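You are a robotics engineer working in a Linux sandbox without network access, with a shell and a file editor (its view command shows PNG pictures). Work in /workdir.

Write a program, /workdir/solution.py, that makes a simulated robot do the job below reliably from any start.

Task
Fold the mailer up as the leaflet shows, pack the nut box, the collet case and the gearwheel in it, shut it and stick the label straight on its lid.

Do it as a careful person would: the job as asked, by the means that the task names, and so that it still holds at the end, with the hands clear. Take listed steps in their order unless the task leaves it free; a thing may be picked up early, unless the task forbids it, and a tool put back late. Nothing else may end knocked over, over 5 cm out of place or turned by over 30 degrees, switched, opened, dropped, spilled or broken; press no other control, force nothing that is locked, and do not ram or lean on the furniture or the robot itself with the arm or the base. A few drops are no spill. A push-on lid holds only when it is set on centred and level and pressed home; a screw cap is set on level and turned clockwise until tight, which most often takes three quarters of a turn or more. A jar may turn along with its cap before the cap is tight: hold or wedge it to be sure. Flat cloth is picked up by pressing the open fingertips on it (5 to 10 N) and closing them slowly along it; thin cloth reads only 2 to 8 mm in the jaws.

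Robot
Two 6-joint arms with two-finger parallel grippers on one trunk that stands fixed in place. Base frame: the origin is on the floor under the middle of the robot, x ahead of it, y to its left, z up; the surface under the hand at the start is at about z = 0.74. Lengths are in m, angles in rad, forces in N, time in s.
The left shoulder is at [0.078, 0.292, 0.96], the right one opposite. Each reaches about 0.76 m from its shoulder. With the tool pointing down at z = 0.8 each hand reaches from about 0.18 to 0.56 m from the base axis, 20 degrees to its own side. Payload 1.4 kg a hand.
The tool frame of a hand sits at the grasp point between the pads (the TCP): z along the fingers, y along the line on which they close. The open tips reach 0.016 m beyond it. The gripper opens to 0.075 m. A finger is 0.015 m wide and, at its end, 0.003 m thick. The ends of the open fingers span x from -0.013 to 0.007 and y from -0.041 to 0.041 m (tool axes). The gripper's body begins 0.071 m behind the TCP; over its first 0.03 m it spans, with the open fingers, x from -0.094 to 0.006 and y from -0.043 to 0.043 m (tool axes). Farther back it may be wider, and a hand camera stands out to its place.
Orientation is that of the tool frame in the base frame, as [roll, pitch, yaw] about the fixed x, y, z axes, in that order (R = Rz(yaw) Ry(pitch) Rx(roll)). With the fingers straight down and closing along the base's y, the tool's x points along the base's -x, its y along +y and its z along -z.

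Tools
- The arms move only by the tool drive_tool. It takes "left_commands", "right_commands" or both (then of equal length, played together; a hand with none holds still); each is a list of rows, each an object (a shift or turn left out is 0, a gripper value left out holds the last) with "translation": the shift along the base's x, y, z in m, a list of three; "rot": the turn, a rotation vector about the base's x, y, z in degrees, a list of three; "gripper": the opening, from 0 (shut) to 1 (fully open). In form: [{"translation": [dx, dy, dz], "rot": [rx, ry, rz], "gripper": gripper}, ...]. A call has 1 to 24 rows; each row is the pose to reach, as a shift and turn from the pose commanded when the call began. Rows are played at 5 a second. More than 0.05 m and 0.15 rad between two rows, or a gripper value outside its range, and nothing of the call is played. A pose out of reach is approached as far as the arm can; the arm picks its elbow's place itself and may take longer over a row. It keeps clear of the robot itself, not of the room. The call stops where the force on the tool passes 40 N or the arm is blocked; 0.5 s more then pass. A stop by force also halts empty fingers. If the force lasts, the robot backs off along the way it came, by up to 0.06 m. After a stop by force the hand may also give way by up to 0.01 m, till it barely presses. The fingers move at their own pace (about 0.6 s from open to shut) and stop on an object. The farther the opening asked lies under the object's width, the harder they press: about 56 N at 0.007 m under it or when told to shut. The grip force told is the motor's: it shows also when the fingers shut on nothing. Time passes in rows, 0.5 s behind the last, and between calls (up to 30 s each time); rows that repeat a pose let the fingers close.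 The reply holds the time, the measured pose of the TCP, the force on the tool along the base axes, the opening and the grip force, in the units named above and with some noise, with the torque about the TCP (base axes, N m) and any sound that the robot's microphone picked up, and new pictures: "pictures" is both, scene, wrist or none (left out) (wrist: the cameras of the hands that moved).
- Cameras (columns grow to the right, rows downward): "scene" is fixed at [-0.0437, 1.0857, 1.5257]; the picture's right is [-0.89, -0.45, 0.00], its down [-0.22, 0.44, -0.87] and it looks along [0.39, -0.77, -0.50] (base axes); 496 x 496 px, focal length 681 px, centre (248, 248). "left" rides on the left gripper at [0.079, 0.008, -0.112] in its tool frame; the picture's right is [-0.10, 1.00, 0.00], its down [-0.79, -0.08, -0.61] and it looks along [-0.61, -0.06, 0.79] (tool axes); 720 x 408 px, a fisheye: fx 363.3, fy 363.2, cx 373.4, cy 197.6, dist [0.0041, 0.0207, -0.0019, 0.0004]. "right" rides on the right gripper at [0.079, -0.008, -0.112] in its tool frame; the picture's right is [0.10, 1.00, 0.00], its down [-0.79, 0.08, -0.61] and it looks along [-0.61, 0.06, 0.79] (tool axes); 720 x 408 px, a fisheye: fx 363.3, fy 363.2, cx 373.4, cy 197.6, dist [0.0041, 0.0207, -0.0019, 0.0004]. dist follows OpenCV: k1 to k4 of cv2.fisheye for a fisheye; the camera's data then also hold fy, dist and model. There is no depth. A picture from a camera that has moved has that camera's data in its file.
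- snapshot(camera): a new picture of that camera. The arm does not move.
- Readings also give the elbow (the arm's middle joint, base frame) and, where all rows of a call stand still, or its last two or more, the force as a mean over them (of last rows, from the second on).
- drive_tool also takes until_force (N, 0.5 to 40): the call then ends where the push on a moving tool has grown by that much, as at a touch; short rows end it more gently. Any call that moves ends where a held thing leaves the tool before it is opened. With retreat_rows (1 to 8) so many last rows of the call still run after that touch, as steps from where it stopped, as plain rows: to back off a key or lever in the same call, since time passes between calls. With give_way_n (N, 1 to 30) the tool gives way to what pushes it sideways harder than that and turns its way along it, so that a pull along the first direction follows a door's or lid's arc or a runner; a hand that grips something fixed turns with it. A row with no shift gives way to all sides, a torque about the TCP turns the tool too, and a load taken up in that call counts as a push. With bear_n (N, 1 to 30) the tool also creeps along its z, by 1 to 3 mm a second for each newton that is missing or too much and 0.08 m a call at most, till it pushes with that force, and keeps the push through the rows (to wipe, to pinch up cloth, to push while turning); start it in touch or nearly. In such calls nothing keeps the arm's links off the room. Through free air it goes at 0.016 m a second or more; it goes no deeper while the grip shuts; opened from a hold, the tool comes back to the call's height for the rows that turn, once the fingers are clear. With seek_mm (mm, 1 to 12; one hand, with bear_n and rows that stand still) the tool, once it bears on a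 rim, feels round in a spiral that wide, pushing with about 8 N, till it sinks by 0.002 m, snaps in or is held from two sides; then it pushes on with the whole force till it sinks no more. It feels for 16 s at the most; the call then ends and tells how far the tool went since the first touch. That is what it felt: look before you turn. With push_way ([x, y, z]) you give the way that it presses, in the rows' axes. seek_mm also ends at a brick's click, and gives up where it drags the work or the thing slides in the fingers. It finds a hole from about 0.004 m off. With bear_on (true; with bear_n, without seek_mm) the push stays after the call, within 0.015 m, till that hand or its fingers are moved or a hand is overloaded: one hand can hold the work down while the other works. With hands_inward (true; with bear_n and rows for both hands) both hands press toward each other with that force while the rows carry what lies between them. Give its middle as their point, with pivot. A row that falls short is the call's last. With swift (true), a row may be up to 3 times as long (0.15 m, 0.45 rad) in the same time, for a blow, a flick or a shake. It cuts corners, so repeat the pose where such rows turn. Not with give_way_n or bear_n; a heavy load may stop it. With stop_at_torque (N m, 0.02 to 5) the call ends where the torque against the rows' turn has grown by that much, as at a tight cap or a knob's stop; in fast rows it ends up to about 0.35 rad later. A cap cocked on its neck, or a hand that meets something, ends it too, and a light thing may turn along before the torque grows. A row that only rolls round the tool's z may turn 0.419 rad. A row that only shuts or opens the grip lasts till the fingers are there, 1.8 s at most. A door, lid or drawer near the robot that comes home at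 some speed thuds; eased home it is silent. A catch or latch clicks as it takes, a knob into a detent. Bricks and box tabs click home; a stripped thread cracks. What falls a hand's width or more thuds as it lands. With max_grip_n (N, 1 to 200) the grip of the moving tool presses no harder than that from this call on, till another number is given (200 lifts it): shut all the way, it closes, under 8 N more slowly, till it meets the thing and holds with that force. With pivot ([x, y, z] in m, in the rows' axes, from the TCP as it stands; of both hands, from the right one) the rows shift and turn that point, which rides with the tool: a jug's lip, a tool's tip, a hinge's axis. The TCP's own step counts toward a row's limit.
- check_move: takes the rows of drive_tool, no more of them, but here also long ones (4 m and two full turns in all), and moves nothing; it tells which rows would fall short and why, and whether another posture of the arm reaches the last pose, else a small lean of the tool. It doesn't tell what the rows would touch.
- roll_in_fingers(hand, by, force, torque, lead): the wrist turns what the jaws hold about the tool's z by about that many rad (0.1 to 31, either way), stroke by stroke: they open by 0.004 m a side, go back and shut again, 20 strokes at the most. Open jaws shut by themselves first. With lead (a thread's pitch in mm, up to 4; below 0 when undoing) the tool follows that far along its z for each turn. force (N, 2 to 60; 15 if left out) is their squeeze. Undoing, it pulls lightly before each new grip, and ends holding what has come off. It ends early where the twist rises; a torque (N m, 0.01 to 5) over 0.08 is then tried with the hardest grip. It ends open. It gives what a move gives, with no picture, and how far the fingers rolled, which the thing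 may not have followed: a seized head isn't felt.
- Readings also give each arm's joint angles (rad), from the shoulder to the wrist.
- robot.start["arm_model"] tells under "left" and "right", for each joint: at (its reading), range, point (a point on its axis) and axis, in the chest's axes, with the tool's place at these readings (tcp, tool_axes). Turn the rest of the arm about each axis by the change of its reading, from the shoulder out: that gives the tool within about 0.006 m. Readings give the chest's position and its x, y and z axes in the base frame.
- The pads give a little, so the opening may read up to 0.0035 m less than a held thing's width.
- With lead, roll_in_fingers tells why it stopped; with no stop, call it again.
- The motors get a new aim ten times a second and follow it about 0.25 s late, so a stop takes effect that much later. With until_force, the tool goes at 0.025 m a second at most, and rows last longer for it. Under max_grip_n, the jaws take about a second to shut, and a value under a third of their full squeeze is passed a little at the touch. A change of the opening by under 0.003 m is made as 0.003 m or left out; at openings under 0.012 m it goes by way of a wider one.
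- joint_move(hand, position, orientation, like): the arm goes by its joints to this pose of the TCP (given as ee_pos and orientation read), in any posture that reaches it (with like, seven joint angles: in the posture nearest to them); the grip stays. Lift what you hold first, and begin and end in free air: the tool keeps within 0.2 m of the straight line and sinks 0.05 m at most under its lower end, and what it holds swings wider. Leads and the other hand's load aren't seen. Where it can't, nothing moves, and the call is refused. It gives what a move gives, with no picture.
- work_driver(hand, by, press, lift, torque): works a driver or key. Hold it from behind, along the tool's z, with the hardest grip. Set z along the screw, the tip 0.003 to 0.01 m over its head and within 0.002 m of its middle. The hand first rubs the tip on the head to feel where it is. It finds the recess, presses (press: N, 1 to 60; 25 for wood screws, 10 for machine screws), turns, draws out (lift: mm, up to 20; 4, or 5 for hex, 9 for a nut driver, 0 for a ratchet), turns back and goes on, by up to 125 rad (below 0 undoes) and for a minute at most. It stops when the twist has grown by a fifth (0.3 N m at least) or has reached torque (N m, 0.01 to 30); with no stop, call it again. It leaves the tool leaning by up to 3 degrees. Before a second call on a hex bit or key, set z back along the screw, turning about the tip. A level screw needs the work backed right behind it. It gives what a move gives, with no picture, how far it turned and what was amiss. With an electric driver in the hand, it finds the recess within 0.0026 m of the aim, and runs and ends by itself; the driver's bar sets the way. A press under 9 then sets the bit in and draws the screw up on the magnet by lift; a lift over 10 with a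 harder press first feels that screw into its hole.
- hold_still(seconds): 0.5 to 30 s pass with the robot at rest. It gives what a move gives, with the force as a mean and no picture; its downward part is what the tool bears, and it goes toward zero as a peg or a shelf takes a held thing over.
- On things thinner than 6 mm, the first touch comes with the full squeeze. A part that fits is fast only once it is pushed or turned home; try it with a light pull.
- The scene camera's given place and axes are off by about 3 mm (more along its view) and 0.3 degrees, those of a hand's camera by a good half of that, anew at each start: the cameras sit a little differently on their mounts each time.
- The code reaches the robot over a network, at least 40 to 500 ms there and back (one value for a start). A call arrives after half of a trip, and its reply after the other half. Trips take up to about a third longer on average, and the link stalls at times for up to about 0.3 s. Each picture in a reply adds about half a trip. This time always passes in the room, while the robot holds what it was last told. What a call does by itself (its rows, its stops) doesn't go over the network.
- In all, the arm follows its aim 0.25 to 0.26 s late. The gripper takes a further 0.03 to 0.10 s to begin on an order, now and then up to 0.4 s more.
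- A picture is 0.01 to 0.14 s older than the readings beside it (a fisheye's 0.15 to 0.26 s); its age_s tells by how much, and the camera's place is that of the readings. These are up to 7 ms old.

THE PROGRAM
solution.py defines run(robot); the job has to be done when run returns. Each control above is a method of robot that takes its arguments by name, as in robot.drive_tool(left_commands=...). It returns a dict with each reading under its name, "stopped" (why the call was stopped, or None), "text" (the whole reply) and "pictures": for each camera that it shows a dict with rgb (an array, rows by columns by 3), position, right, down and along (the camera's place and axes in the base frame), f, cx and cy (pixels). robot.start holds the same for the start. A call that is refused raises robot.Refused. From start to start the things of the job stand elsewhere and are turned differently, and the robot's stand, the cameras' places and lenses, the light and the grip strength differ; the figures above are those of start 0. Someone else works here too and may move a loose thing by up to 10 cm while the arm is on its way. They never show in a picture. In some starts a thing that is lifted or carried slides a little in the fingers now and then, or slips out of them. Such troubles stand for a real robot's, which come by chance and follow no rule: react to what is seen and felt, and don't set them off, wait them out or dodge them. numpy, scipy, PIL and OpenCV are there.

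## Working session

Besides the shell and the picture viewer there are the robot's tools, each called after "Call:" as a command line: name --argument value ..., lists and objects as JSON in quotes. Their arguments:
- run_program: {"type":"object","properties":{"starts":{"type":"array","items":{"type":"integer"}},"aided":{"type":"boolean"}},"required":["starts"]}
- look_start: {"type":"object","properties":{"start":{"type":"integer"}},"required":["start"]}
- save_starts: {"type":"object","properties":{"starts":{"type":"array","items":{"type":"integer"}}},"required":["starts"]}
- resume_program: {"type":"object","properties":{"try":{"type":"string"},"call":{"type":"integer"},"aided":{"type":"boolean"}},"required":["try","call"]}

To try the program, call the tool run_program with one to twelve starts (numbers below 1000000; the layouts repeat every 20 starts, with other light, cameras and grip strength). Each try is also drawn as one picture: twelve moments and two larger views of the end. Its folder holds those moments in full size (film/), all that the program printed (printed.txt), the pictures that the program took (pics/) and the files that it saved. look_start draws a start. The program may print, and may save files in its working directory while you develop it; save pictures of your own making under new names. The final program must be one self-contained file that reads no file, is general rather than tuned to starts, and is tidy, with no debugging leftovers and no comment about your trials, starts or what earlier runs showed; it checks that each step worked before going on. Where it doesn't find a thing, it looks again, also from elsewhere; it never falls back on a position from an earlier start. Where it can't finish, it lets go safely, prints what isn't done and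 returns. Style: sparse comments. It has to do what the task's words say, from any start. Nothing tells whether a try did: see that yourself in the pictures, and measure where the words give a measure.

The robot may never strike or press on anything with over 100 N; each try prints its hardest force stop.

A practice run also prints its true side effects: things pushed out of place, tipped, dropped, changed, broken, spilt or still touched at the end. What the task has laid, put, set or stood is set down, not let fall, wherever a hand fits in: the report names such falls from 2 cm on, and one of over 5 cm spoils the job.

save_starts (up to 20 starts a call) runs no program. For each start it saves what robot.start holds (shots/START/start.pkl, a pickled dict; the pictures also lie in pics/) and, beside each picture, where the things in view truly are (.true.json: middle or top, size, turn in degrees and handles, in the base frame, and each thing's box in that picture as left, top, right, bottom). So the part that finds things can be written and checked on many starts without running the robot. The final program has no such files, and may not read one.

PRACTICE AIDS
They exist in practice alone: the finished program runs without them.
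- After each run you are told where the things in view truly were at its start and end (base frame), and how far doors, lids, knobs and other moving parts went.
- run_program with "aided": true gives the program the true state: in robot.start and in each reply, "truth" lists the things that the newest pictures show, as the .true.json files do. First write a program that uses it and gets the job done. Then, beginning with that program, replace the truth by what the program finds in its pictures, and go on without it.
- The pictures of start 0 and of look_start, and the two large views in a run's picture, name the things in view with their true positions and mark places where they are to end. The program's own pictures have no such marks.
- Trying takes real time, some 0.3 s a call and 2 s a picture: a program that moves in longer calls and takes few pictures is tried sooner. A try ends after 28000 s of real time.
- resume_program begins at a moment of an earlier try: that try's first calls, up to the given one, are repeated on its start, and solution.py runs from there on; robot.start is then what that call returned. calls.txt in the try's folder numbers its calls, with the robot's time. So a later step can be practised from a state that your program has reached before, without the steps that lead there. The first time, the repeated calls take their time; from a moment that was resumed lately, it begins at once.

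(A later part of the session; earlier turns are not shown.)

```bash
cd /workdir/sol; grep -n "def tuck\|braced\|arm.load\|138" p1.py p3.py p4.py | cut -c1-150; sed -n '/def start_afresh/,/# Finding things/p;/def pick/,/# Moving the mailer/p' p4.py
```

```text
p3.py:207:        force = min(force, 4000 / np.abs(J[2, 3:]).max(), 138 / give) * 0.93 ** min(self.failures, 4)
p3.py:226:    def follow(self, arm, path, angles, push, most, extra=lambda a: 0, size=3, gain=0.15, within=6, tries=3, braced=False):
p3.py:234:                if braced:
p3.py:292:    def fold_in(self, arm, path, start, top, push, most, come, leave, braced=False):
p3.py:297:        self.follow(arm, path, [start, *np.arange(start + 5, top - 5, 10), top], push, most, braced=braced)
p4.py:152:                        'left': ((356, 370, 375, 380), (138, 156, 215, 235)),
p4.py:539:                if self.body.clicks == clicks and arm.load < 31:
p4.py:604:        self.fold_in(arm, path, start, 121, 1.8, 4, (0, 0, 40), (-80, -30, 0), braced=True)
p4.py:641:    def tuck(self, arm, guide):
    def start_afresh(self):
        self.back_off()
        self.eye.unsettle(10, 5, 4)
        for arm in (self.right, self.left):
            try:
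                self.stand_by(arm.other)
                if self.knows_bench():
                    self.look(arm, first=1)
            except Trouble:
                self.back_off()

    # Finding things and making room
    def pick(self, name, yaw, pitch):
        arm, T = self.left, self.loose[name]
        self.travel(arm, back(self.grasp_pose(T, yaw, pitch), 0, 45), jaws(name, yaw)[1], hold=2, max_grip_n=20)
        again = find_thing(self.snap(arm), name, TABLE, partial(self.may_lie, name))
        if again is None:
            raise Trouble(f'the {name} is no longer there')
        again = min(again, again @ pose(ZERO, rz(180)), key=lambda found: gap(found, T)[1])
        if max(gap(again, T)) > 15:
            raise Trouble(f'the {name} has been moved')
        G = self.grasp_pose(again, yaw, pitch)
        self.go(arm, [back(G, 0, 25), G], hold=2, step=8)
        self.go(arm, opening=0, hold=6)
        self.width = jaws(name, yaw)[0]
        self.check_grip(name)
        self.go(arm, back(G, 0, 35), step=12)
        self.check_grip(name)

    def check_grip(self, name):
        if not (14 if name == 'gearwheel' else self.width - 7) < self.left.opening < self.width + 4:
            raise Trouble(f'the {name} is not in the fingers')

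    def park(self, name):
        """Put an item on the nearest free spot, turned so that it can be packed from there."""
        arm, T = self.left, self.loose[name]
        x, y = self.bench[:2, 3]
        spots = [on_table(a, b, turn) for a in np.arange(max(x + BENCH_EDGE + 50, 250), x - 75, 25)
                 for b in np.arange(y + 440, y + 730, 20) for turn in (-70, -40)]
        others = [other[:3, 3] for key, other in self.loose.items() if key != name]
        spots = [S for S in spots if cdist([S[:3, 3]], others or [ZERO]).min() > 75
                 and (self.latched or self.room_for(name, S) > 25)]
        spots.sort(key=lambda S: gap(S, T)[0])
        pitches = 15, 0, 30, -15
        yaw, pitch = next(chain(self.grasps(name, T, pitches), self.grasps(name, T, pitches, (90, 270)), [(None, 0)]))
        turn = 0 if yaw is None or name == 'gearwheel' else yaw % 180
        target = next((S for S in spots if self.can_grasp(name, S, 0, 35) and self.can_grasp(name, S, turn, pitch)), None)
        if target is None or yaw is None:
            raise Trouble(f'there is no room to move the {name}')
        self.pick(name, yaw, pitch)
        G = self.grasp_pose(target, turn, pitch)
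        del self.loose[name]
        try:
            self.travel(arm, back(G, 0, 35), None, step=20)
            self.check_grip(name)
            self.go(arm, G, hold=2, step=8)
            self.go(arm, opening=arm.opening + 16, hold=3)
            self.go(arm, back(G, 0, 50))
        finally:
            self.loose[name] = on_table(*apply(arm.pose(), TIP)[:2], heading(target))
        self.find_item(name)

    # Moving the mailer
```

```bash
cd /workdir/sol; wc -l p1.py p2.py p3.py p4.py; cat mk; cat p1.py
```

```text
  427 p1.py
  437 p2.py
  301 p3.py
  749 p4.py
 1914 total
#!/usr/bin/env python3
# mk [final] | mk KEY=VALUE ... [cp=RUN:N]
import sys,pickle,base64,glob,py_compile
src=''.join(open(f'/workdir/sol/p{i}.py').read() for i in(1,2,3,4)); O=dict(TMAX='4000',LAST='99',FIX='12',SCENE='1',FILM='()',CP='None'); extra=''
if sys.argv[1:]!=['final']:
    for a in sys.argv[1:]:
        k,v=a.split('=',1)
        if k=='cp':
            C=[]
            for w in v.split(','):
                r,n=w.split(':'); r=r if 'start' in r else r.replace('_','_start'); L=pickle.load(open(glob.glob(f'/workdir/runs/{r}/log.pkl')[0],'rb')); e=[e for e in L['acts']+([dict(cp=L['last'],n=L['calls'][-1]['n'],t=L['calls'][-1]['t'],step=L['acts'][-1]['step'],what='end')] if 'last' in L else []) if e['n']<=int(n)][-1]
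                C.append(dict(start=L['start'],cp=e['cp'],n=e['n'],step=e['step'],t=e['t'],run=r)); print('resume',r,'at call',e['n'],e['what'])
            O['CP']='pickle.loads(__import__("zlib").decompress(__import__("base64").b64decode(%r)))'%base64.b64encode(__import__('zlib').compress(pickle.dumps(C)))
        elif k=='x': extra=open(v).read()
        else: O[k]=v
    src+=open('/workdir/sol/wrap.py').read()+''.join(f'{k}={v}\n' for k,v in O.items())+extra
open('/workdir/solution.py','w').write(src); py_compile.compile('/workdir/solution.py',doraise=True)
"""Fold the mailer, pack it, shut it and label it.

Lengths are in mm, forces in N, joint angles in rad and all other angles in degrees.
The mailer's frame lies under the middle of its base: x toward the lid, y to the left, z up.
"""
import math
import re
from contextlib import suppress
from functools import partial
from itertools import chain

import cv2
import numpy as np
from scipy.spatial.distance import cdist
from scipy.spatial.transform import Rotation

TABLE = 740.0
UP = np.array([0.0, 0.0, 1.0])
DOWN = np.diag([-1.0, 1.0, -1.0])


class Trouble(Exception):
    """A step did not go as planned."""


# ---------------------------------------------------------------- geometry

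def sin(a):
    return math.sin(math.radians(a))


def cos(a):
    return math.cos(math.radians(a))


def rotv(v):
    return cv2.Rodrigues(np.array(v, float))[0]


def logr(R):
    return Rotation.from_matrix(R).as_rotvec()


def rx(a):
    return rotv([math.radians(a), 0, 0])


def ry(a):
    return rotv([0, math.radians(a), 0])


def rz(a):
    return rotv([0, 0, math.radians(a)])


def pose(p=(0, 0, 0), R=np.eye(3)):
    T = np.eye(4)
    T[:3, :3], T[:3, 3] = R, p
    return T


def inv(T):
    return pose(-T[:3, :3].T @ T[:3, 3], T[:3, :3].T)


def apply(T, P):
    return np.asarray(P, float) @ T[:3, :3].T + T[:3, 3]


def heading(T):
    return math.degrees(math.atan2(T[1, 0], T[0, 0]))


def on_table(x, y, yaw=0):
    return pose([x, y, TABLE], rz(yaw))


def gap(A, B):
    """Distance and angle between two poses."""
    return np.linalg.norm(B[:3, 3] - A[:3, 3]), math.degrees(np.linalg.norm(logr(B[:3, :3] @ A[:3, :3].T)))


def between(A, B, u):
    return pose(A[:3, 3] + (B[:3, 3] - A[:3, 3]) * u, rotv(logr(B[:3, :3] @ A[:3, :3].T) * u) @ A[:3, :3])


def row_count(A, B, step, turn):
    d, a = gap(A, B)
    return max(1, math.ceil(max(d / step, a / turn) - 1e-6))


def back(T, d, up=0):
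    """The tool pose T drawn back along the fingers and raised."""
    return pose(up * UP - d * T[:3, 2]) @ T


def pitched(yaw, pitch, roll=0):
    return rz(yaw) @ ry(-pitch) @ rx(roll) @ DOWN


def leaning(side, yaw, toward, lean):
    """Fingers that lean toward an azimuth; both azimuths count inward for the given side."""
    return rotv(math.radians(lean) * np.array([sin(-side * toward), -cos(toward), 0])) @ rz(-side * yaw) @ DOWN


# ---------------------------------------------------------------- the blank

CARD = 3.0


def cut_blank():
    """Each panel as (parent, point on its hinge, hinge axis, outline)."""
    def mirrored(half):
        return half + [(x, -y) for x, y in half[::-1] if y]

    notch = [(-116.5 + 10 * cos(a), 10 * sin(a)) for a in (0, 30, 60, 90)]
    panels = {
        'base': (None, (0, 0), (1, 0), mirrored([(-51.5, 83.2), (51.5, 83.2)])),
        'front': ('base', (-51.5, 0), (-1, 0), mirrored(notch + [(-116.5, 80), (-51.5, 80)])),
        'back': ('base', (51.5, 0), (1, 0), mirrored([(51.5, 80), (116.5, 80)])),
        'lid': ('back', (116.5, 0), (1, 0), mirrored([(116.5, 72.5), (215.5, 72.5)])),
        'flap': ('lid', (215.5, 0), (1, 0), mirrored([(215.5, 68), (258, 68), (266, 65), (272, 59), (275, 50)]))}
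    ear = [(54.5, 80), (54.5, 125), (57, 128), (99, 128), (112, 105), (114.5, 80)]
    inner = [(-49, 155.1), (-46.5, 218.1), (-9, 218.1), (-9, 221), (9, 221), (9, 218.1), (46.5, 218.1), (49, 155.1)]
    wing = [(118.5, 72.5), (121, 83), (128, 97), (141, 113), (157, 125), (165, 128), (190, 128), (209, 72.5)]
    for n, s in (('left ', 1), ('right ', -1)):
        for name, parent, y, outline in (
                ('front ear', 'front', 80, [(-x, y) for x, y in ear]), ('back ear', 'back', 80, ear),
                ('outer', 'base', 83.2, [(-53, 83.2), (-53, 148.3), (53, 148.3), (53, 83.2)]),
                ('top', n + 'outer', 148.3, [(-49, 148.3), (-49, 155.1), (49, 155.1), (49, 148.3)]),
                ('inner', n + 'top', 155.1, inner), ('wing', 'lid', 72.5, wing)):
            panels[n + name] = (parent, (0, s * y), (0, s), [(x, s * y) for x, y in outline])
    return {name: (parent, np.r_[hinge, CARD / 2], np.array([d[1], -d[0], 0.0]), np.array(outline, np.float32))
            for name, (parent, hinge, d, outline) in panels.items()}


PANELS = cut_blank()
HINGES = list(PANELS)[1:]


def unfold(frame, folds):
    """The frame of each panel, to be applied to its coordinates on the flat blank."""
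    T = {'base': frame}
    for name in HINGES:
        parent, hinge, axis, _ = PANELS[name]
        R = rotv(axis * math.radians(folds.get(name, 0)))
        T[name] = T[parent] @ pose(hinge - R @ hinge, R)
    return T


# ---------------------------------------------------------------- arms

JOINTS = [0, 1, 3, 4, 5, 6]
STIFFNESS = 1e3 * np.array([80, 80, 80, 10, 10, 10.0])
# How far off each arm may be: joint zeros, joint gains, shoulder shift and tilt, camera shift and turn.
ARM_DOUBT = np.r_[0.015, 0.02, 0.02, 0.035, 0.035, 0.045, [0.008] * 6, 2, 2, 2, 0.008, 0.018, 1.8, 1.8, 4, [0.003] * 3]
TURN_WEIGHT = 30
TRUNK = 168, 848  # its front face and its top
TIP = np.array([-3.0, 0, 16])
FINGER = np.array([(-3, 2, 12, 5), (0, 3, 0, 5), (-16, 3, 0, 5)] + [(x, 5, -20, 6) for x in (-2, -19, -36)]
                  + [(x, 8, -38, 8) for x in (-4, -32, -60)] + [(x, 15, -53, 14) for x in (-8, -46, -84)], float)
PALM = np.array([(x, y, -71, 15) for x in (-81, -55, -30, -5) for y in (-31, 0, 31)]
                + [(-44, 0, z, 36) for z in (-115, -155)] + [(-44, 0, z, 50) for z in (-205, -265)]
                + [(15, 0, -126, 13), (42, 0, -126, 13), (83, 0, -119, 27)], float)


def hand_parts(opening):
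    """Spheres (x, y, z, radius) in the tool frame: two fingers and the rest of the hand."""
    return [(FINGER + [0, opening / 2, 0, 0]) * [1, s, 1, 1] for s in (1, -1)] + [PALM]


class Arm:
    """The kinematics of one arm, its errors, its readings and what it was last told."""

    def __init__(self, name, start):
        model, chest = start['arm_model'][name], np.array(start['chest position'])
        self.name, self.side = name, 1 if name == 'left' else -1
        self.q0, self.limits = np.array(model['at'])[JOINTS], np.array(model['range'])[JOINTS] + [0.08, -0.08]
        self.limits[2, 0] = 0.4  # a straight elbow misreads forces
        self.points = 1e3 * (np.array(model['point'])[JOINTS] + chest)
        self.axes = np.array(model['axis'])[JOINTS]
        self.axes /= np.linalg.norm(self.axes, axis=1)[:, None]
        self.cross = np.cross(np.eye(3), self.axes[:, None])
        self.tool = pose(1e3 * (model['tcp'] + chest), Rotation.from_matrix(np.transpose(model['tool_axes'])).as_matrix())
        self.errors = np.zeros(len(ARM_DOUBT))
        self.contact = TIP
        self.cast = np.full(3, 4.7)
        self.read(start)
        self.forget()
        self.in_step = True

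    def read(self, reply):
        get = lambda key: reply[f'{self.name}_{key}']
        self.q = np.array(get('joint angles'))[JOINTS]
        self.reading = pose(1e3 * np.array(get('ee_pos')), Rotation.from_euler('xyz', get('orientation')).as_matrix())
        self.opening, self.load = 1e3 * get('opening'), np.linalg.norm(get('wrist_force'))

    def forget(self):
        """After a stop the arm stands where it is, and its aim is not exactly known."""
        self.command, self.goal, self.force, self.torque = self.reading, self.pose(), np.zeros(3), np.zeros(3)
        self.in_step = False

    def chain(self, q):
        """Joint points, joint axes and tool pose, for one posture or many."""
        a = (np.asarray(q) - self.q0)[..., None, None]
        T = np.zeros(a.shape[:-2] + (4, 4))
        T[..., :3, :3] = np.eye(3) + np.sin(a) * self.cross + (1 - np.cos(a)) * (self.cross @ self.cross)
        T[..., :3, 3] = self.points - (T[..., :3, :3] @ self.points[..., None])[..., 0]
        T[..., 3, 3] = 1
        for i in range(1, 6):
            T[..., i, :, :] = T[..., i - 1, :, :] @ T[..., i, :, :]
        R = T[..., :3, :3]
        return ((R @ self.points[..., None])[..., 0] + T[..., :3, 3], (R @ self.axes[..., None])[..., 0],
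                T[..., 5, :, :] @ self.tool)

    def fk(self, q):
        return self.chain(q)[2]

    def jacobian(self, q):
        """The tool pose, and how each joint shifts the contact point and turns the tool."""
        points, axes, T = self.chain(q)
        return T, np.vstack([np.cross(axes, apply(T, self.contact) - points).T, axes.T])

    def ik(self, G, q, rounds=40):
        """The posture for pose G and by how much it misses. At a limit the turn gives way, not the contact point."""
        for _ in range(rounds):
            T, J = self.jacobian(q)
            J[3:] *= TURN_WEIGHT
            miss = np.r_[apply(G - T, self.contact), TURN_WEIGHT * cv2.Rodrigues(G[:3, :3] @ T[:3, :3].T)[0].ravel()]
            for _ in range(3):
                dq = np.linalg.solve(J.T @ J + (3 + 5 * np.linalg.norm(miss)) * np.eye(6), J.T @ miss)
                barred = (q <= self.limits[:, 0]) & (dq < 0) | (q >= self.limits[:, 1]) & (dq > 0)
                if not barred.any():
                    break
                J[:, barred] = 0
            if np.abs(dq).max() < 1e-4:
                break
            q = np.clip(q + dq / max(1, np.abs(dq).max() / 0.4), *self.limits.T)
        return q, np.linalg.norm(miss)

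    def posture(self, G):
        return min((self.ik(G, q) for q in (self.q, self.q0)), key=lambda found: round(found[1]))

    def offsets(self, q):
        return self.errors[:6] + self.errors[6:12] * (q - self.q0)

    def shoulder(self):
        R = rotv([*self.errors[15:17], 0])
        return pose(self.errors[12:15] + self.points[0] - R @ self.points[0], R)

    def corrected(self, q, reading):
        return self.shoulder() @ self.fk(q + self.offsets(q)) @ inv(self.fk(q)) @ reading

    def pose(self):
        return self.corrected(self.q, self.reading)

    def lag(self):
        return apply(self.goal, self.contact) - apply(self.pose(), self.contact)

    def command_for(self, G, q, force):
        """The pose to ask for, so that the soft arm truly is at G while it pushes with this force."""
        G = inv(self.shoulder()) @ G
        for _ in range(4):
            q, miss = self.ik(G, q)
            if miss > 15:
                raise Trouble(f'a pose is out of reach of the {self.name} hand')
            bend = self.jacobian(q)[1].T @ np.r_[force, self.torque] / STIFFNESS
            asked = np.clip(q - self.offsets(q) + bend, *(self.limits + [-0.06, 0.06]).T)
            centres, radii = self.spheres([q, asked], 50)
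            beyond = centres[..., ::2] - TRUNK
            depth = (radii + 4 - np.linalg.norm(np.maximum(beyond, 0), axis=2) - np.minimum(beyond.max(2), 0)).max()
            if depth < 0.5:
                break
            point, R = apply(G, self.contact), ry(min(depth / 2, 6))  # lean away from the trunk
            G = pose(point - R @ point, R) @ G
        return self.fk(asked), q

    def spheres(self, Q, opening):
        """Centres and radii of spheres that fill the hand and the forearm, for each posture."""
        points, _, T = self.chain(Q)
        hand = np.vstack(hand_parts(opening))
        centres = hand[:, :3] @ T[:, :3, :3].transpose(0, 2, 1) + T[:, None, :3, 3]
        u = np.array([0, 0.3, 0.6, 0.9])[:, None]
        return (np.concatenate([centres, points[:, 3:4] * (1 - u) + points[:, 2:3] * u], 1),
                np.r_[hand[:, 3], [48] * len(u)])


def block(frame, low, high, margin):
    low, high = np.array(low, float), np.array(high, float)
    return frame @ pose((low + high) / 2), (high - low) / 2, margin


class Body:
    """Plays paths of true tool poses, with forces, on the two arms."""

    def __init__(self, robot):
        self.robot = robot
        self.left, self.right = self.arms = Arm('left', robot.start), Arm('right', robot.start)
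        self.left.other, self.right.other = self.right, self.left
        self.clicks = 0

    def call(self, tool, **arguments):
        try:
            reply = getattr(self.robot, tool)(**arguments)
        except self.robot.Refused as refusal:
            raise Trouble(str(refusal)) from None
        if 'left_ee_pos' in reply:
            for arm in self.arms:
                arm.read(reply)
        self.clicks += bool(re.search(r'heard.*click', reply['text']))
        return reply

    def wait(self, seconds):
        self.call('hold_still', seconds=seconds)

    def move(self, plans, step=30, turn=7, hold=0, **options):
        """Each plan is (poses, force, opening); force and opening are one value or a list with one for each pose.

        A single force is reached gradually, at the end of the move.
        """
        ways = {arm: [arm.goal] + plan[0] for arm, plan in plans.items()}
        marks = []
        for i in range(len(next(iter(ways.values()))) - 1):
            n = max(row_count(way[i], way[i + 1], step, turn) for way in ways.values())
            marks += [(i, k / n) for k in range(1, n + 1)]
        marks += marks[-1:] * hold
        rows, last = [], {arm: arm.command for arm in plans}
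        q, start = {arm: arm.q for arm in plans}, {arm: arm.force for arm in plans}
        for k, (i, u) in enumerate(marks):
            row = {}
            for arm, (_, force, opening) in plans.items():
                listed = lambda v: v[min(max(i - 1, 0), len(v) - 1)] * (1 - u) + v[min(i, len(v) - 1)] * u
                if np.ndim(force) == 2:
                    arm.force = listed(force)
                elif force is not None:
                    arm.force = start[arm] + (force - start[arm]) * (k + 1) / len(marks)
                arm.goal = between(ways[arm][i], ways[arm][i + 1], u)
                command, q[arm] = arm.command_for(arm.goal, q[arm], arm.force)
                row[arm] = command, listed(opening) if np.ndim(opening) else opening
            rows += self.rows_to(last, row, 45, 8)
            last = {arm: row[arm][0] for arm in plans}
        self.play(rows, options)

    @staticmethod
    def rows_to(poses, row, step, turn):
        n = max(row_count(poses[arm], row[arm][0], step, turn) for arm in row)
        return [{arm: (between(poses[arm], T, k / n), opening) for arm, (T, opening) in row.items()}
                for k in range(1, n + 1)]

    def play(self, rows, options, tries=4):
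        while rows:
            commands = {}
            for arm in rows[0]:
                commands[arm.name + '_commands'] = listed = []
                for T, opening in (row[arm] for row in rows[:24]):
                    listed.append({'translation': ((T[:3, 3] - arm.command[:3, 3]) / 1e3).tolist(),
                                   'rot': np.degrees(logr(T[:3, :3] @ arm.command[:3, :3].T)).tolist()})
                    if opening is not None:
                        listed[-1]['gripper'] = float(np.clip(opening / 75, 0, 1))
                arm.command = T
            reply = self.call('drive_tool', **commands, **options)
            why = reply['stopped'] or ''
            if 'left the tool' in why and tries:
                idle = {arm: (arm.command, None) for arm in self.arms}
                rows = [{**idle, **row} for row in rows[int(re.findall(r'\d+', why)[0]) - 1:]]
                for arm in self.arms:
                    arm.command, arm.in_step = arm.reading, False
                rows[:1] = self.rows_to({arm: arm.command for arm in self.arms}, rows[0], 20, 4)
                tries -= 1
                continue
            short = re.search(r'^(left|right) hand.*', reply['text'], re.M)
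            if why or short:
                for arm in self.arms:
                    arm.forget()
                raise Trouble(why or short[0])
            rows = rows[24:]

    def get_in_step(self, arm):
        """In free air, make the robot's aim exactly the one that is kept here."""
        if not arm.in_step:
            like = np.zeros(7)
            like[JOINTS] = arm.q
            with suppress(Trouble):
                self.call('joint_move', hand=arm.name, position=(arm.command[:3, 3] / 1e3).tolist(), like=like.tolist(),
                          orientation=Rotation.from_matrix(arm.command[:3, :3]).as_euler('xyz').tolist())
                arm.in_step = True

    def intrusion(self, arm, Q, opening, blocks):
        """How far the arm reaches into the margins round the blocks and the other arm, for each posture."""
        centres, radii = arm.spheres(np.atleast_2d(Q), opening)
        frames, half, margin = map(np.array, zip(*blocks))
        P = centres.reshape(-1, 3)
        out = np.abs((P - frames[:, None, :3, 3]) @ frames[:, :3, :3]) - half[:, None]
        distance = np.sqrt((np.maximum(out, 0) ** 2).sum(2)) + np.minimum(out.max(2), 0) - margin[:, None]
        others, sizes = arm.other.spheres([arm.other.q + arm.other.offsets(arm.other.q)], arm.other.opening)
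        nearest = np.minimum(distance.min(0), (cdist(P, others[0]) - sizes - 20).min(1))
        return (radii - nearest.reshape(len(centres), -1)).max(1)

    def route(self, arm, G, opening, blocks):
        """Postures that lead to pose G and keep clear of things."""
        first = arm.ik(arm.goal, arm.q)[0]
        last, miss = arm.posture(G)
        if miss > 15:
            raise Trouble(f'a pose is out of reach of the {arm.name} hand')
        at_start, at_end = self.intrusion(arm, [first, last], opening, blocks)

        def judge(vias):
            stops = [first, *vias, last]
            Q = np.vstack([np.linspace(a, b, 2 + int(np.abs(b - a) @ [16, 16, 14, 10, 8, 5]))[:-1]
                           for a, b in zip(stops, stops[1:])] + [last])
            run = np.r_[0, np.cumsum(np.linalg.norm(np.diff(Q, axis=0) * [400, 400, 350, 250, 200, 120], axis=1))]
            allowed = np.maximum(0, np.maximum(at_start - run / 4, at_end - (run[-1] - run) / 4))
            excess = np.maximum(0, self.intrusion(arm, Q, opening, blocks) - allowed)
            return (excess ** 2).sum() + run[-1] / 30, excess.max(), vias, Q

        best = judge(np.linspace(first, last, 4)[1:3])
        if best[1] > 2:
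            backs = (0, 0), (50, 20), (20, 80), (70, 130)
            outs, ins = ([arm.ik(back(T, *b), q, 15)[0] for b in backs] for T, q in ((arm.goal, first), (G, last)))
            best = min([best] + [judge(np.array([a, b])) for a in outs for b in ins], key=lambda found: found[0])
        random = np.random.default_rng(0)
        for k in range(250):
            if best[1] < 3:
                break
            shift = random.normal(size=(2, 6)) * (random.random((2, 6)) < 0.5) * (0.08, 0.3)[k % 2]
            best = min(best, judge(np.clip(best[2] + shift, *arm.limits.T)), key=lambda found: found[0])
        return list(arm.fk(best[3][1:-1])) + [G], best[1]
```

```bash
cd /workdir/sol; cat p3.py
```

```text
# ---------------------------------------------------------------- hands at the bench

ZERO = np.zeros(3)
RAIL = np.array([4, 0, -65.0])
CAMERA = np.array([79, 0, -112.0])
SHUT_FINGERS = np.array([(x, y, z) for z in range(16, -45, -2)
                         for x in np.linspace(np.interp(z, [-44, -20, 0, 16], [-75, -42, -22, -9]), 4, 7)
                         for y in np.interp(z, [-44, -20, 0, 16], [17, 10, 6, 3]) * np.array([1, -1])])
LABEL_HEIGHT = 66
# The bench as it lies round the dispenser: front edge, foot of the leaflet, and the blocks to keep clear of.
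BENCH_EDGE, LEAFLET = -320, np.array([-25, 365, 0])
FIXTURES = [(pose(), (-43, -30, 60), (45, 30, 68)), (pose(), (-12, -40, 0), (60, 40, 66)),
            (pose(), (60, -42, 0), (148, 42, 82)), (pose(), (180, -900, 0), (400, 900, 900)),
            (pose(), (-400, -900, 0), (180, -270, 110)), (pose(LEAFLET, ry(27)), (0, 0, 0), (150, 420, 298))]
# Where the fingertips stand for a look at the mailer: x, y, z, inward yaw and pitch.
STANDS = [(-50, 130, 170, 0, 10), (-20, 170, 170, 65, 20), (-30, 60, 250, 0, 0), (-90, 150, 130, 35, 15)]


class Edge:
    """Poses that put a finger on the free edge of a panel, which leaves its hinge toward an azimuth."""

    def __init__(self, hands, arm, hinge, azimuth, length, pitch):
        self.hands, self.arm, self.hinge, self.axes = hands, arm, np.r_[hinge, 0], rz(azimuth)
        self.length, self.turn = length, pitched(90 if azimuth < 0 else -90, pitch)
        self.offset = np.zeros(3)

    def way(self, angle):
        return self.axes @ [cos(angle), 0, sin(angle)]

    def at(self, angle, lean, opening, depth=0, out=0, up=0, inset=0):
        """Open jaws touch with the pad of the outer finger, shut ones with their back."""
        R = self.axes @ ry(lean) @ self.turn
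        y = np.sign(self.way(0) @ R[:, 1]) * (opening / 2 if opening else -3 - 0.19 * depth)
        point = self.hinge + (self.length - inset) * self.way(angle) + out * self.way(0) + up * UP + self.offset
        return self.hands.place(self.arm, point, R, [4 - depth / 3, y, 16 - depth])

    def settle(self, way):
        """Take the place where the finger has come to rest as the true one along this way."""
        self.offset -= way * np.clip(way @ self.hands.lag(self.arm), -7, 7)

    def force(self, angle, push, lift=0):
        """A push toward the hinge, aimed at the holding hand so that the blank does not turn."""
        force = lift * self.way(angle + 90) - push * self.way(angle)
        ahead, aside, _ = (self.hands.held - self.hinge - self.length * self.way(angle)) @ self.axes
        return force + self.axes[:, 1] * 0.45 * (self.way(0) @ force) * aside / ahead


class Hands:
    """Looking, moving and the basic handling of card. Points and forces are in the mailer's frame."""

    def __init__(self, robot):
        self.body = Body(robot)
        self.left, self.right = self.arms = self.body.arms
        self.eye = Tracker(self.arms)
        self.frame, self.folds = on_table(400, 0), self.eye.folds
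        self.bench, self.loose, self.latched = None, {}, []
        self.holder = self.held = self.hold_pose = None
        self.failures = 0

    def place(self, arm, point, R, contact=TIP):
        arm.contact = np.array(contact, float)
        return self.frame @ pose(point - R @ arm.contact, R)

    def tip_at(self, arm, x, y, z, yaw, pitch, roll=0):
        """The lowest corner of the fingertips is at height z."""
        R = pitched(yaw, pitch, roll)
        return self.place(arm, [x, y, z + 9 * abs(R[2, 0]) + 2 * abs(R[2, 1])], R)

    def shifted(self, T, *shift):
        return pose(self.frame[:3, :3] @ shift) @ T

    def lag(self, arm):
        return arm.lag() @ self.frame[:3, :3]

    def plan(self, arm, path=None, force=None, opening=None):
        path = [arm.goal] if path is None else path if isinstance(path, list) else [path]
        return path, force if force is None else np.array(force, float) @ self.frame[:3, :3].T, opening

    def go(self, arm, path=None, force=None, opening=None, **options):
        self.body.move({arm: self.plan(arm, path, force, opening)}, **options)

    def blocks(self, margin=15, without=()):
        found = [block(pose(), (-200, -470, 0), (TRUNK[0], 470, TRUNK[1]), margin / 2)]
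        found += [block(pose(arm.points[0] * [1, 1, 0]), (-60, -60, 0), (60, 60, 1020), margin) for arm in self.arms]
        if 'table' not in without:
            found.append(block(pose(), (0, -900, 0), (1000, 900, TABLE), margin + 5))
        if self.bench is not None:
            found += [block(self.bench @ T, low, high, margin + 5) for T, low, high in FIXTURES]
        found += [block(T, SHAPES[name].min(0) * [1, 1, 0], SHAPES[name].max(0) * [1, 1, 0] + 17 * UP, margin)
                  for name, T in self.loose.items() if name not in without]
        if 'mailer' not in without:
            found += [block(T, [*PANELS[name][3].min(0), 0], [*PANELS[name][3].max(0), CARD], margin)
                      for name, T in unfold(self.frame, self.folds).items()]
        return found

    def tightness(self, arm, poses, opening, blocks):
        """Positive where the arm lacks reach or room at one of these poses."""
        Q, miss = map(np.array, zip(*map(arm.posture, poses)))
        return max(self.body.intrusion(arm, Q, opening, blocks).max(), 3 * miss.max() - 3)

    def first_free(self, arm, poses, opening, blocks):
        return next((G for G in poses if self.tightness(arm, [G], opening, blocks) <= 0), None)

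    def travel(self, arm, G, opening=0, hold=1, **options):
        """Go through free air; with no opening given, the grip stays."""
        self.body.get_in_step(arm)
        path, excess = self.body.route(arm, G, max(opening or 0, arm.opening), self.blocks())
        if excess > 16:
            raise Trouble(f'the {arm.name} hand has no free way')
        self.go(arm, path, [ZERO], opening, hold=hold, **options)

    def stand_by(self, arm):
        spots = (pose([x, self.frame[1, 3] + arm.side * y, 990], pitched(-arm.side * 15, 0))
                 for y in (270, 220, 330, 170) for x in (300, 260, 340))
        G = self.first_free(arm, spots, 0, self.blocks(25))
        if G is not None and gap(G, arm.goal)[0] > 30:
            self.travel(arm, G, hold=0)

    def snap(self, arm):
        return View(arm, self.body.call('snapshot', camera=arm.name)['pictures'][arm.name])

    def see(self, view, flat=False):
        """Take in one picture of the mailer."""
        before = [arm.pose() for arm in self.arms]
        for hinge in self.latched:
            self.eye.expect(hinge, 90, 0.7)
        seen = self.eye.observe_flat(view) if flat else self.eye.observe([view])
        for arm, T in zip(self.arms, before):
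            arm.goal = arm.pose() @ inv(T) @ arm.goal
        self.frame, self.folds = self.eye.frame, self.eye.folds
        return seen

    def expect(self, **folds):
        """Each hinge is given its likely angle after the next action, and the doubt about that."""
        for name, (angle, doubt) in folds.items():
            self.eye.expect(name.replace('_', ' '), angle, doubt)

    def look(self, arm, *hinges, first=0):
        """Look at the mailer, and again from elsewhere while it or one of these hinges stays in doubt."""
        self.eye.unsettle(*((2, 1, 1.5) if self.holder else (5, 2.5, 1.5)))
        self.folds, seen = self.eye.folds, False
        for x, y, z, yaw, pitch in [STANDS[first]] + STANDS[:first] + STANDS[first + 1:]:
            tries = (self.tip_at(arm, x + dx, arm.side * y, z + dz, -arm.side * yaw, pitch)
                     for dx, dz in ((0, 0), (-30, 20), (30, 20), (0, 50)))
            G = self.first_free(arm, tries, 0, self.blocks())
            if G is None:
                continue
            self.travel(arm, G, hold=2)
            seen |= self.see(self.snap(arm))
            if seen and all(self.eye.doubt_of(hinge) < 3.5 for hinge in hinges):
                return
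        if not seen:
            raise Trouble('the mailer cannot be made out')

    def look_at(self, arm, point, distance, nth=0):
        """A picture with this point of the room well clear of the fingers, or None if no pose allows it."""
        offset = CAMERA + distance * np.array([-sin(19), 0, cos(19)])
        turns = [(0, 5), (45, 5), (0, 25), (90, 5), (0, -12), (45, 25), (45, -12), (-35, 10), (0, 40)]
        G = self.first_free(arm, (pose(point - R @ offset, R) for R in (pitched(-arm.side * yaw, pitch)
                                  for yaw, pitch in turns[nth:] + turns[:nth])), 0, self.blocks())
        if G is not None:
            self.travel(arm, G, hold=2)
            return self.snap(arm)

    def take_hold(self, arm, point):
        self.holder, self.held, self.hold_pose = arm, np.r_[point, 0], arm.goal

    def holds_at(self, arm, G):
        return self.holder is arm and gap(self.hold_pose, G)[0] < 9

    def release(self):
        arm, self.holder = self.holder, None
        if arm:
            arm.torque = ZERO
            self.go(arm, force=ZERO, hold=2)
            if arm.opening > 1.2:
                self.go(arm, opening=32, hold=3)
            self.go(arm, back(arm.goal, 45, 35))

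    def back_off(self):
        """Let go of whatever is held and draw both hands into free air."""
        holder, self.holder = self.holder, None
        for arm in sorted(self.arms, key=lambda arm: arm is holder):
            arm.torque = ZERO
            opening = arm.opening + (12 if arm.opening > 16 else 32) if arm.opening > 1.2 else None
            for way in ((45, 30), (0, 60), (30, 0), (0, 40)):
                if self.body.intrusion(arm, arm.ik(arm.goal, arm.q)[0], arm.opening, self.blocks(10))[0] <= 0:
                    break
                try:
                    self.go(arm, None, [ZERO], opening, hold=3)
                    self.go(arm, back(arm.goal, *way), step=12)
                except Trouble:
                    continue

    def press(self, arm, x, y, yaw, pitch, force=22, roll=0):
        """Hold the mailer down with the shut fingertips."""
        G = lambda z: self.tip_at(arm, x, y, z, yaw, pitch, roll)
        if self.holds_at(arm, G(3)):
            return
        self.release()
        self.travel(arm, back(G(32), 20), hold=0, max_grip_n=30)
        self.go(arm, G(10), hold=1)
        J = arm.jacobian(arm.q)[1][:3]
        give = np.linalg.norm(J @ (J[2] / STIFFNESS))
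        force = min(force, 4000 / np.abs(J[2, 3:]).max(), 138 / give) * 0.93 ** min(self.failures, 4)
        self.go(arm, G(3), -4 * UP, step=1.5)
        self.go(arm, G(3), -force * UP, hold=5)
        self.take_hold(arm, (x, y))

    def pinch(self, arm, force):
        self.go(arm, opening=0, hold=5, max_grip_n=force)
        if arm.opening < 1.2:
            raise Trouble(f'the {arm.name} hand has missed the card')

    def touch(self, arm, panel, x, y, R, folds, gap=0):
        """The shut fingers against a panel's outer face with their tip over (x, y); also the way they push."""
        T = unfold(pose(), {**self.folds, **folds})[panel]
        tip = apply(T, [x, y, 0])
        P = apply(inv(T), tip + (SHUT_FINGERS - TIP) @ R.T)
        cell = np.clip(P[:, :2] + 300.5, 0, 599).astype(int)
        deepest = P[PANEL_MAP[cell[:, 0], cell[:, 1]] == list(PANELS).index(panel), 2].max()
        return self.place(arm, tip - T[:3, 2] * (deepest + gap), R), T[:3, 2]

    def follow(self, arm, path, angles, push, most, extra=lambda a: 0, size=3, gain=0.15, within=6, tries=3, braced=False):
        """Push along an arc, a piece at a time and harder where the hand trails. path gives pose and direction."""
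        for i in range(0, len(angles), size):
            piece = angles[i:i + size]
            for _ in range(tries):
                poses, ways = zip(*map(path, piece))
                forces = [push * way + extra(a) for a, way in zip(piece, ways)]
                plans = {arm: self.plan(arm, list(poses), forces)}
                if braced:
                    counter = [(-min(force[0], 0), 0, arm.other.force[2]) for force in forces]
                    plans[arm.other] = self.plan(arm.other, [arm.other.goal] * len(piece), counter)
                self.body.move(plans, hold=1)
                lag, piece = self.lag(arm) @ ways[-1], piece[-1:]
                push = np.clip(push + gain * max(lag, -8), 0.5, most)
                if lag < within:
                    break
            if lag > 25:
                raise Trouble('a panel does not give way')

    def overfold(self, arm, path, angles):
        """Bend a wall far enough for its crease to stay."""
        self.follow(arm, path, angles, 4, 12, size=len(angles), gain=0.7, within=1, tries=5)
        self.body.wait(8)

    def pry(self, arm, hinge, azimuth, length, top, push, lift=1):
        """Lift a flat panel a little, by the friction of one pad on its edge."""
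        edge, down = Edge(self, arm, hinge, azimuth, length, 1), -4 * UP
        G = lambda angle, out=0, up=0: edge.at(angle, 10, 36, 0, out, up)
        self.travel(arm, G(0, 9, 35), 36, hold=0, max_grip_n=40)
        self.go(arm, G(0, 6, 6), hold=1)
        self.go(arm, G(0, 6), down, hold=1, step=1)
        edge.settle(UP)
        for out, force in ((2, edge.force(0, 6) + 0.8 * down), (0, edge.force(0, push) + 0.6 * down)):
            self.go(arm, G(0, out), force, hold=4)
            edge.settle(edge.way(0))
        angles = [0, 1, 3, 6, *range(10, top + 1, 5)]
        self.go(arm, [G(a) for a in angles], [edge.force(a, push * (1 - a / 200), lift + a / 35) for a in angles], hold=1)
        self.body.wait(2)
        self.go(arm, G(top), ZERO, hold=1)
        self.go(arm, [G(top * (1 - k / 8), 2 + 3 * k) for k in range(5)] + [G(top / 2, 20, 35)])

    def swing(self, arm, hinge, length, start, top, lean, push, deep, seconds):
        """Take a side panel by its free edge with the shut fingers and push it round."""
        edge, flat = Edge(self, arm, hinge, arm.side * 90, length, 21), start < 6
        depth = min(length * sin(start) + 1.5, deep)
        down, out, inward = -3 * UP * (depth < deep), 5 if flat else 10, 5 if flat else 3.5

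        def G(angle, out=0, up=0):
            over = angle > 103 - lean(angle)
            return edge.at(angle, lean(angle), 0, 0 if over else depth, out, up, depth if over else 0)

        self.travel(arm, G(start, out + 6, 35), hold=0, max_grip_n=20)
        self.go(arm, G(start, out, 5), hold=1)
        if depth < deep:
            self.go(arm, G(start, out), down, hold=1, step=1)
            edge.settle(UP)
        self.go(arm, [G(start, out - 1), G(start, 2)], edge.force(0, inward) + 0.6 * down, hold=2, step=1.5)
        if flat:
            edge.settle(edge.way(0))
        angles = [start, start + 2, start + 5, *np.arange(start + 10, top - 2, 5), top]
        self.follow(arm, lambda a: (G(a), edge.way(a + 90)), angles, push, 5.5, size=4, tries=2,
                    extra=lambda a: edge.force(a, np.interp(a, [min(start, 44), 45, 65], [inward, 2, 0])))
        self.body.wait(seconds)
        rest = 0.62 * top - 14
        self.go(arm, [G(a) for a in np.linspace(top, rest, 6)] + [G(rest, 10, 3), G(rest, 20, 50)], [ZERO])

    def fold_in(self, arm, path, start, top, push, most, come, leave, braced=False):
        """Push a flap of the lid round by its face, far enough to stay at a right angle."""
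        G = path(start, 13)[0]
        self.travel(arm, self.shifted(G, *come), hold=0, max_grip_n=20)
        self.go(arm, G, hold=1)
        self.follow(arm, path, [start, *np.arange(start + 5, top - 5, 10), top], push, most, braced=braced)
        self.body.wait(5)
        angles = np.linspace(top, top / 2, 6)
        self.go(arm, [path(a)[0] for a in angles[1:]] + [path(angles[-1] - 5, 8)[0]], [ZERO], step=20)
        self.go(arm, self.shifted(arm.goal, *leave))
```

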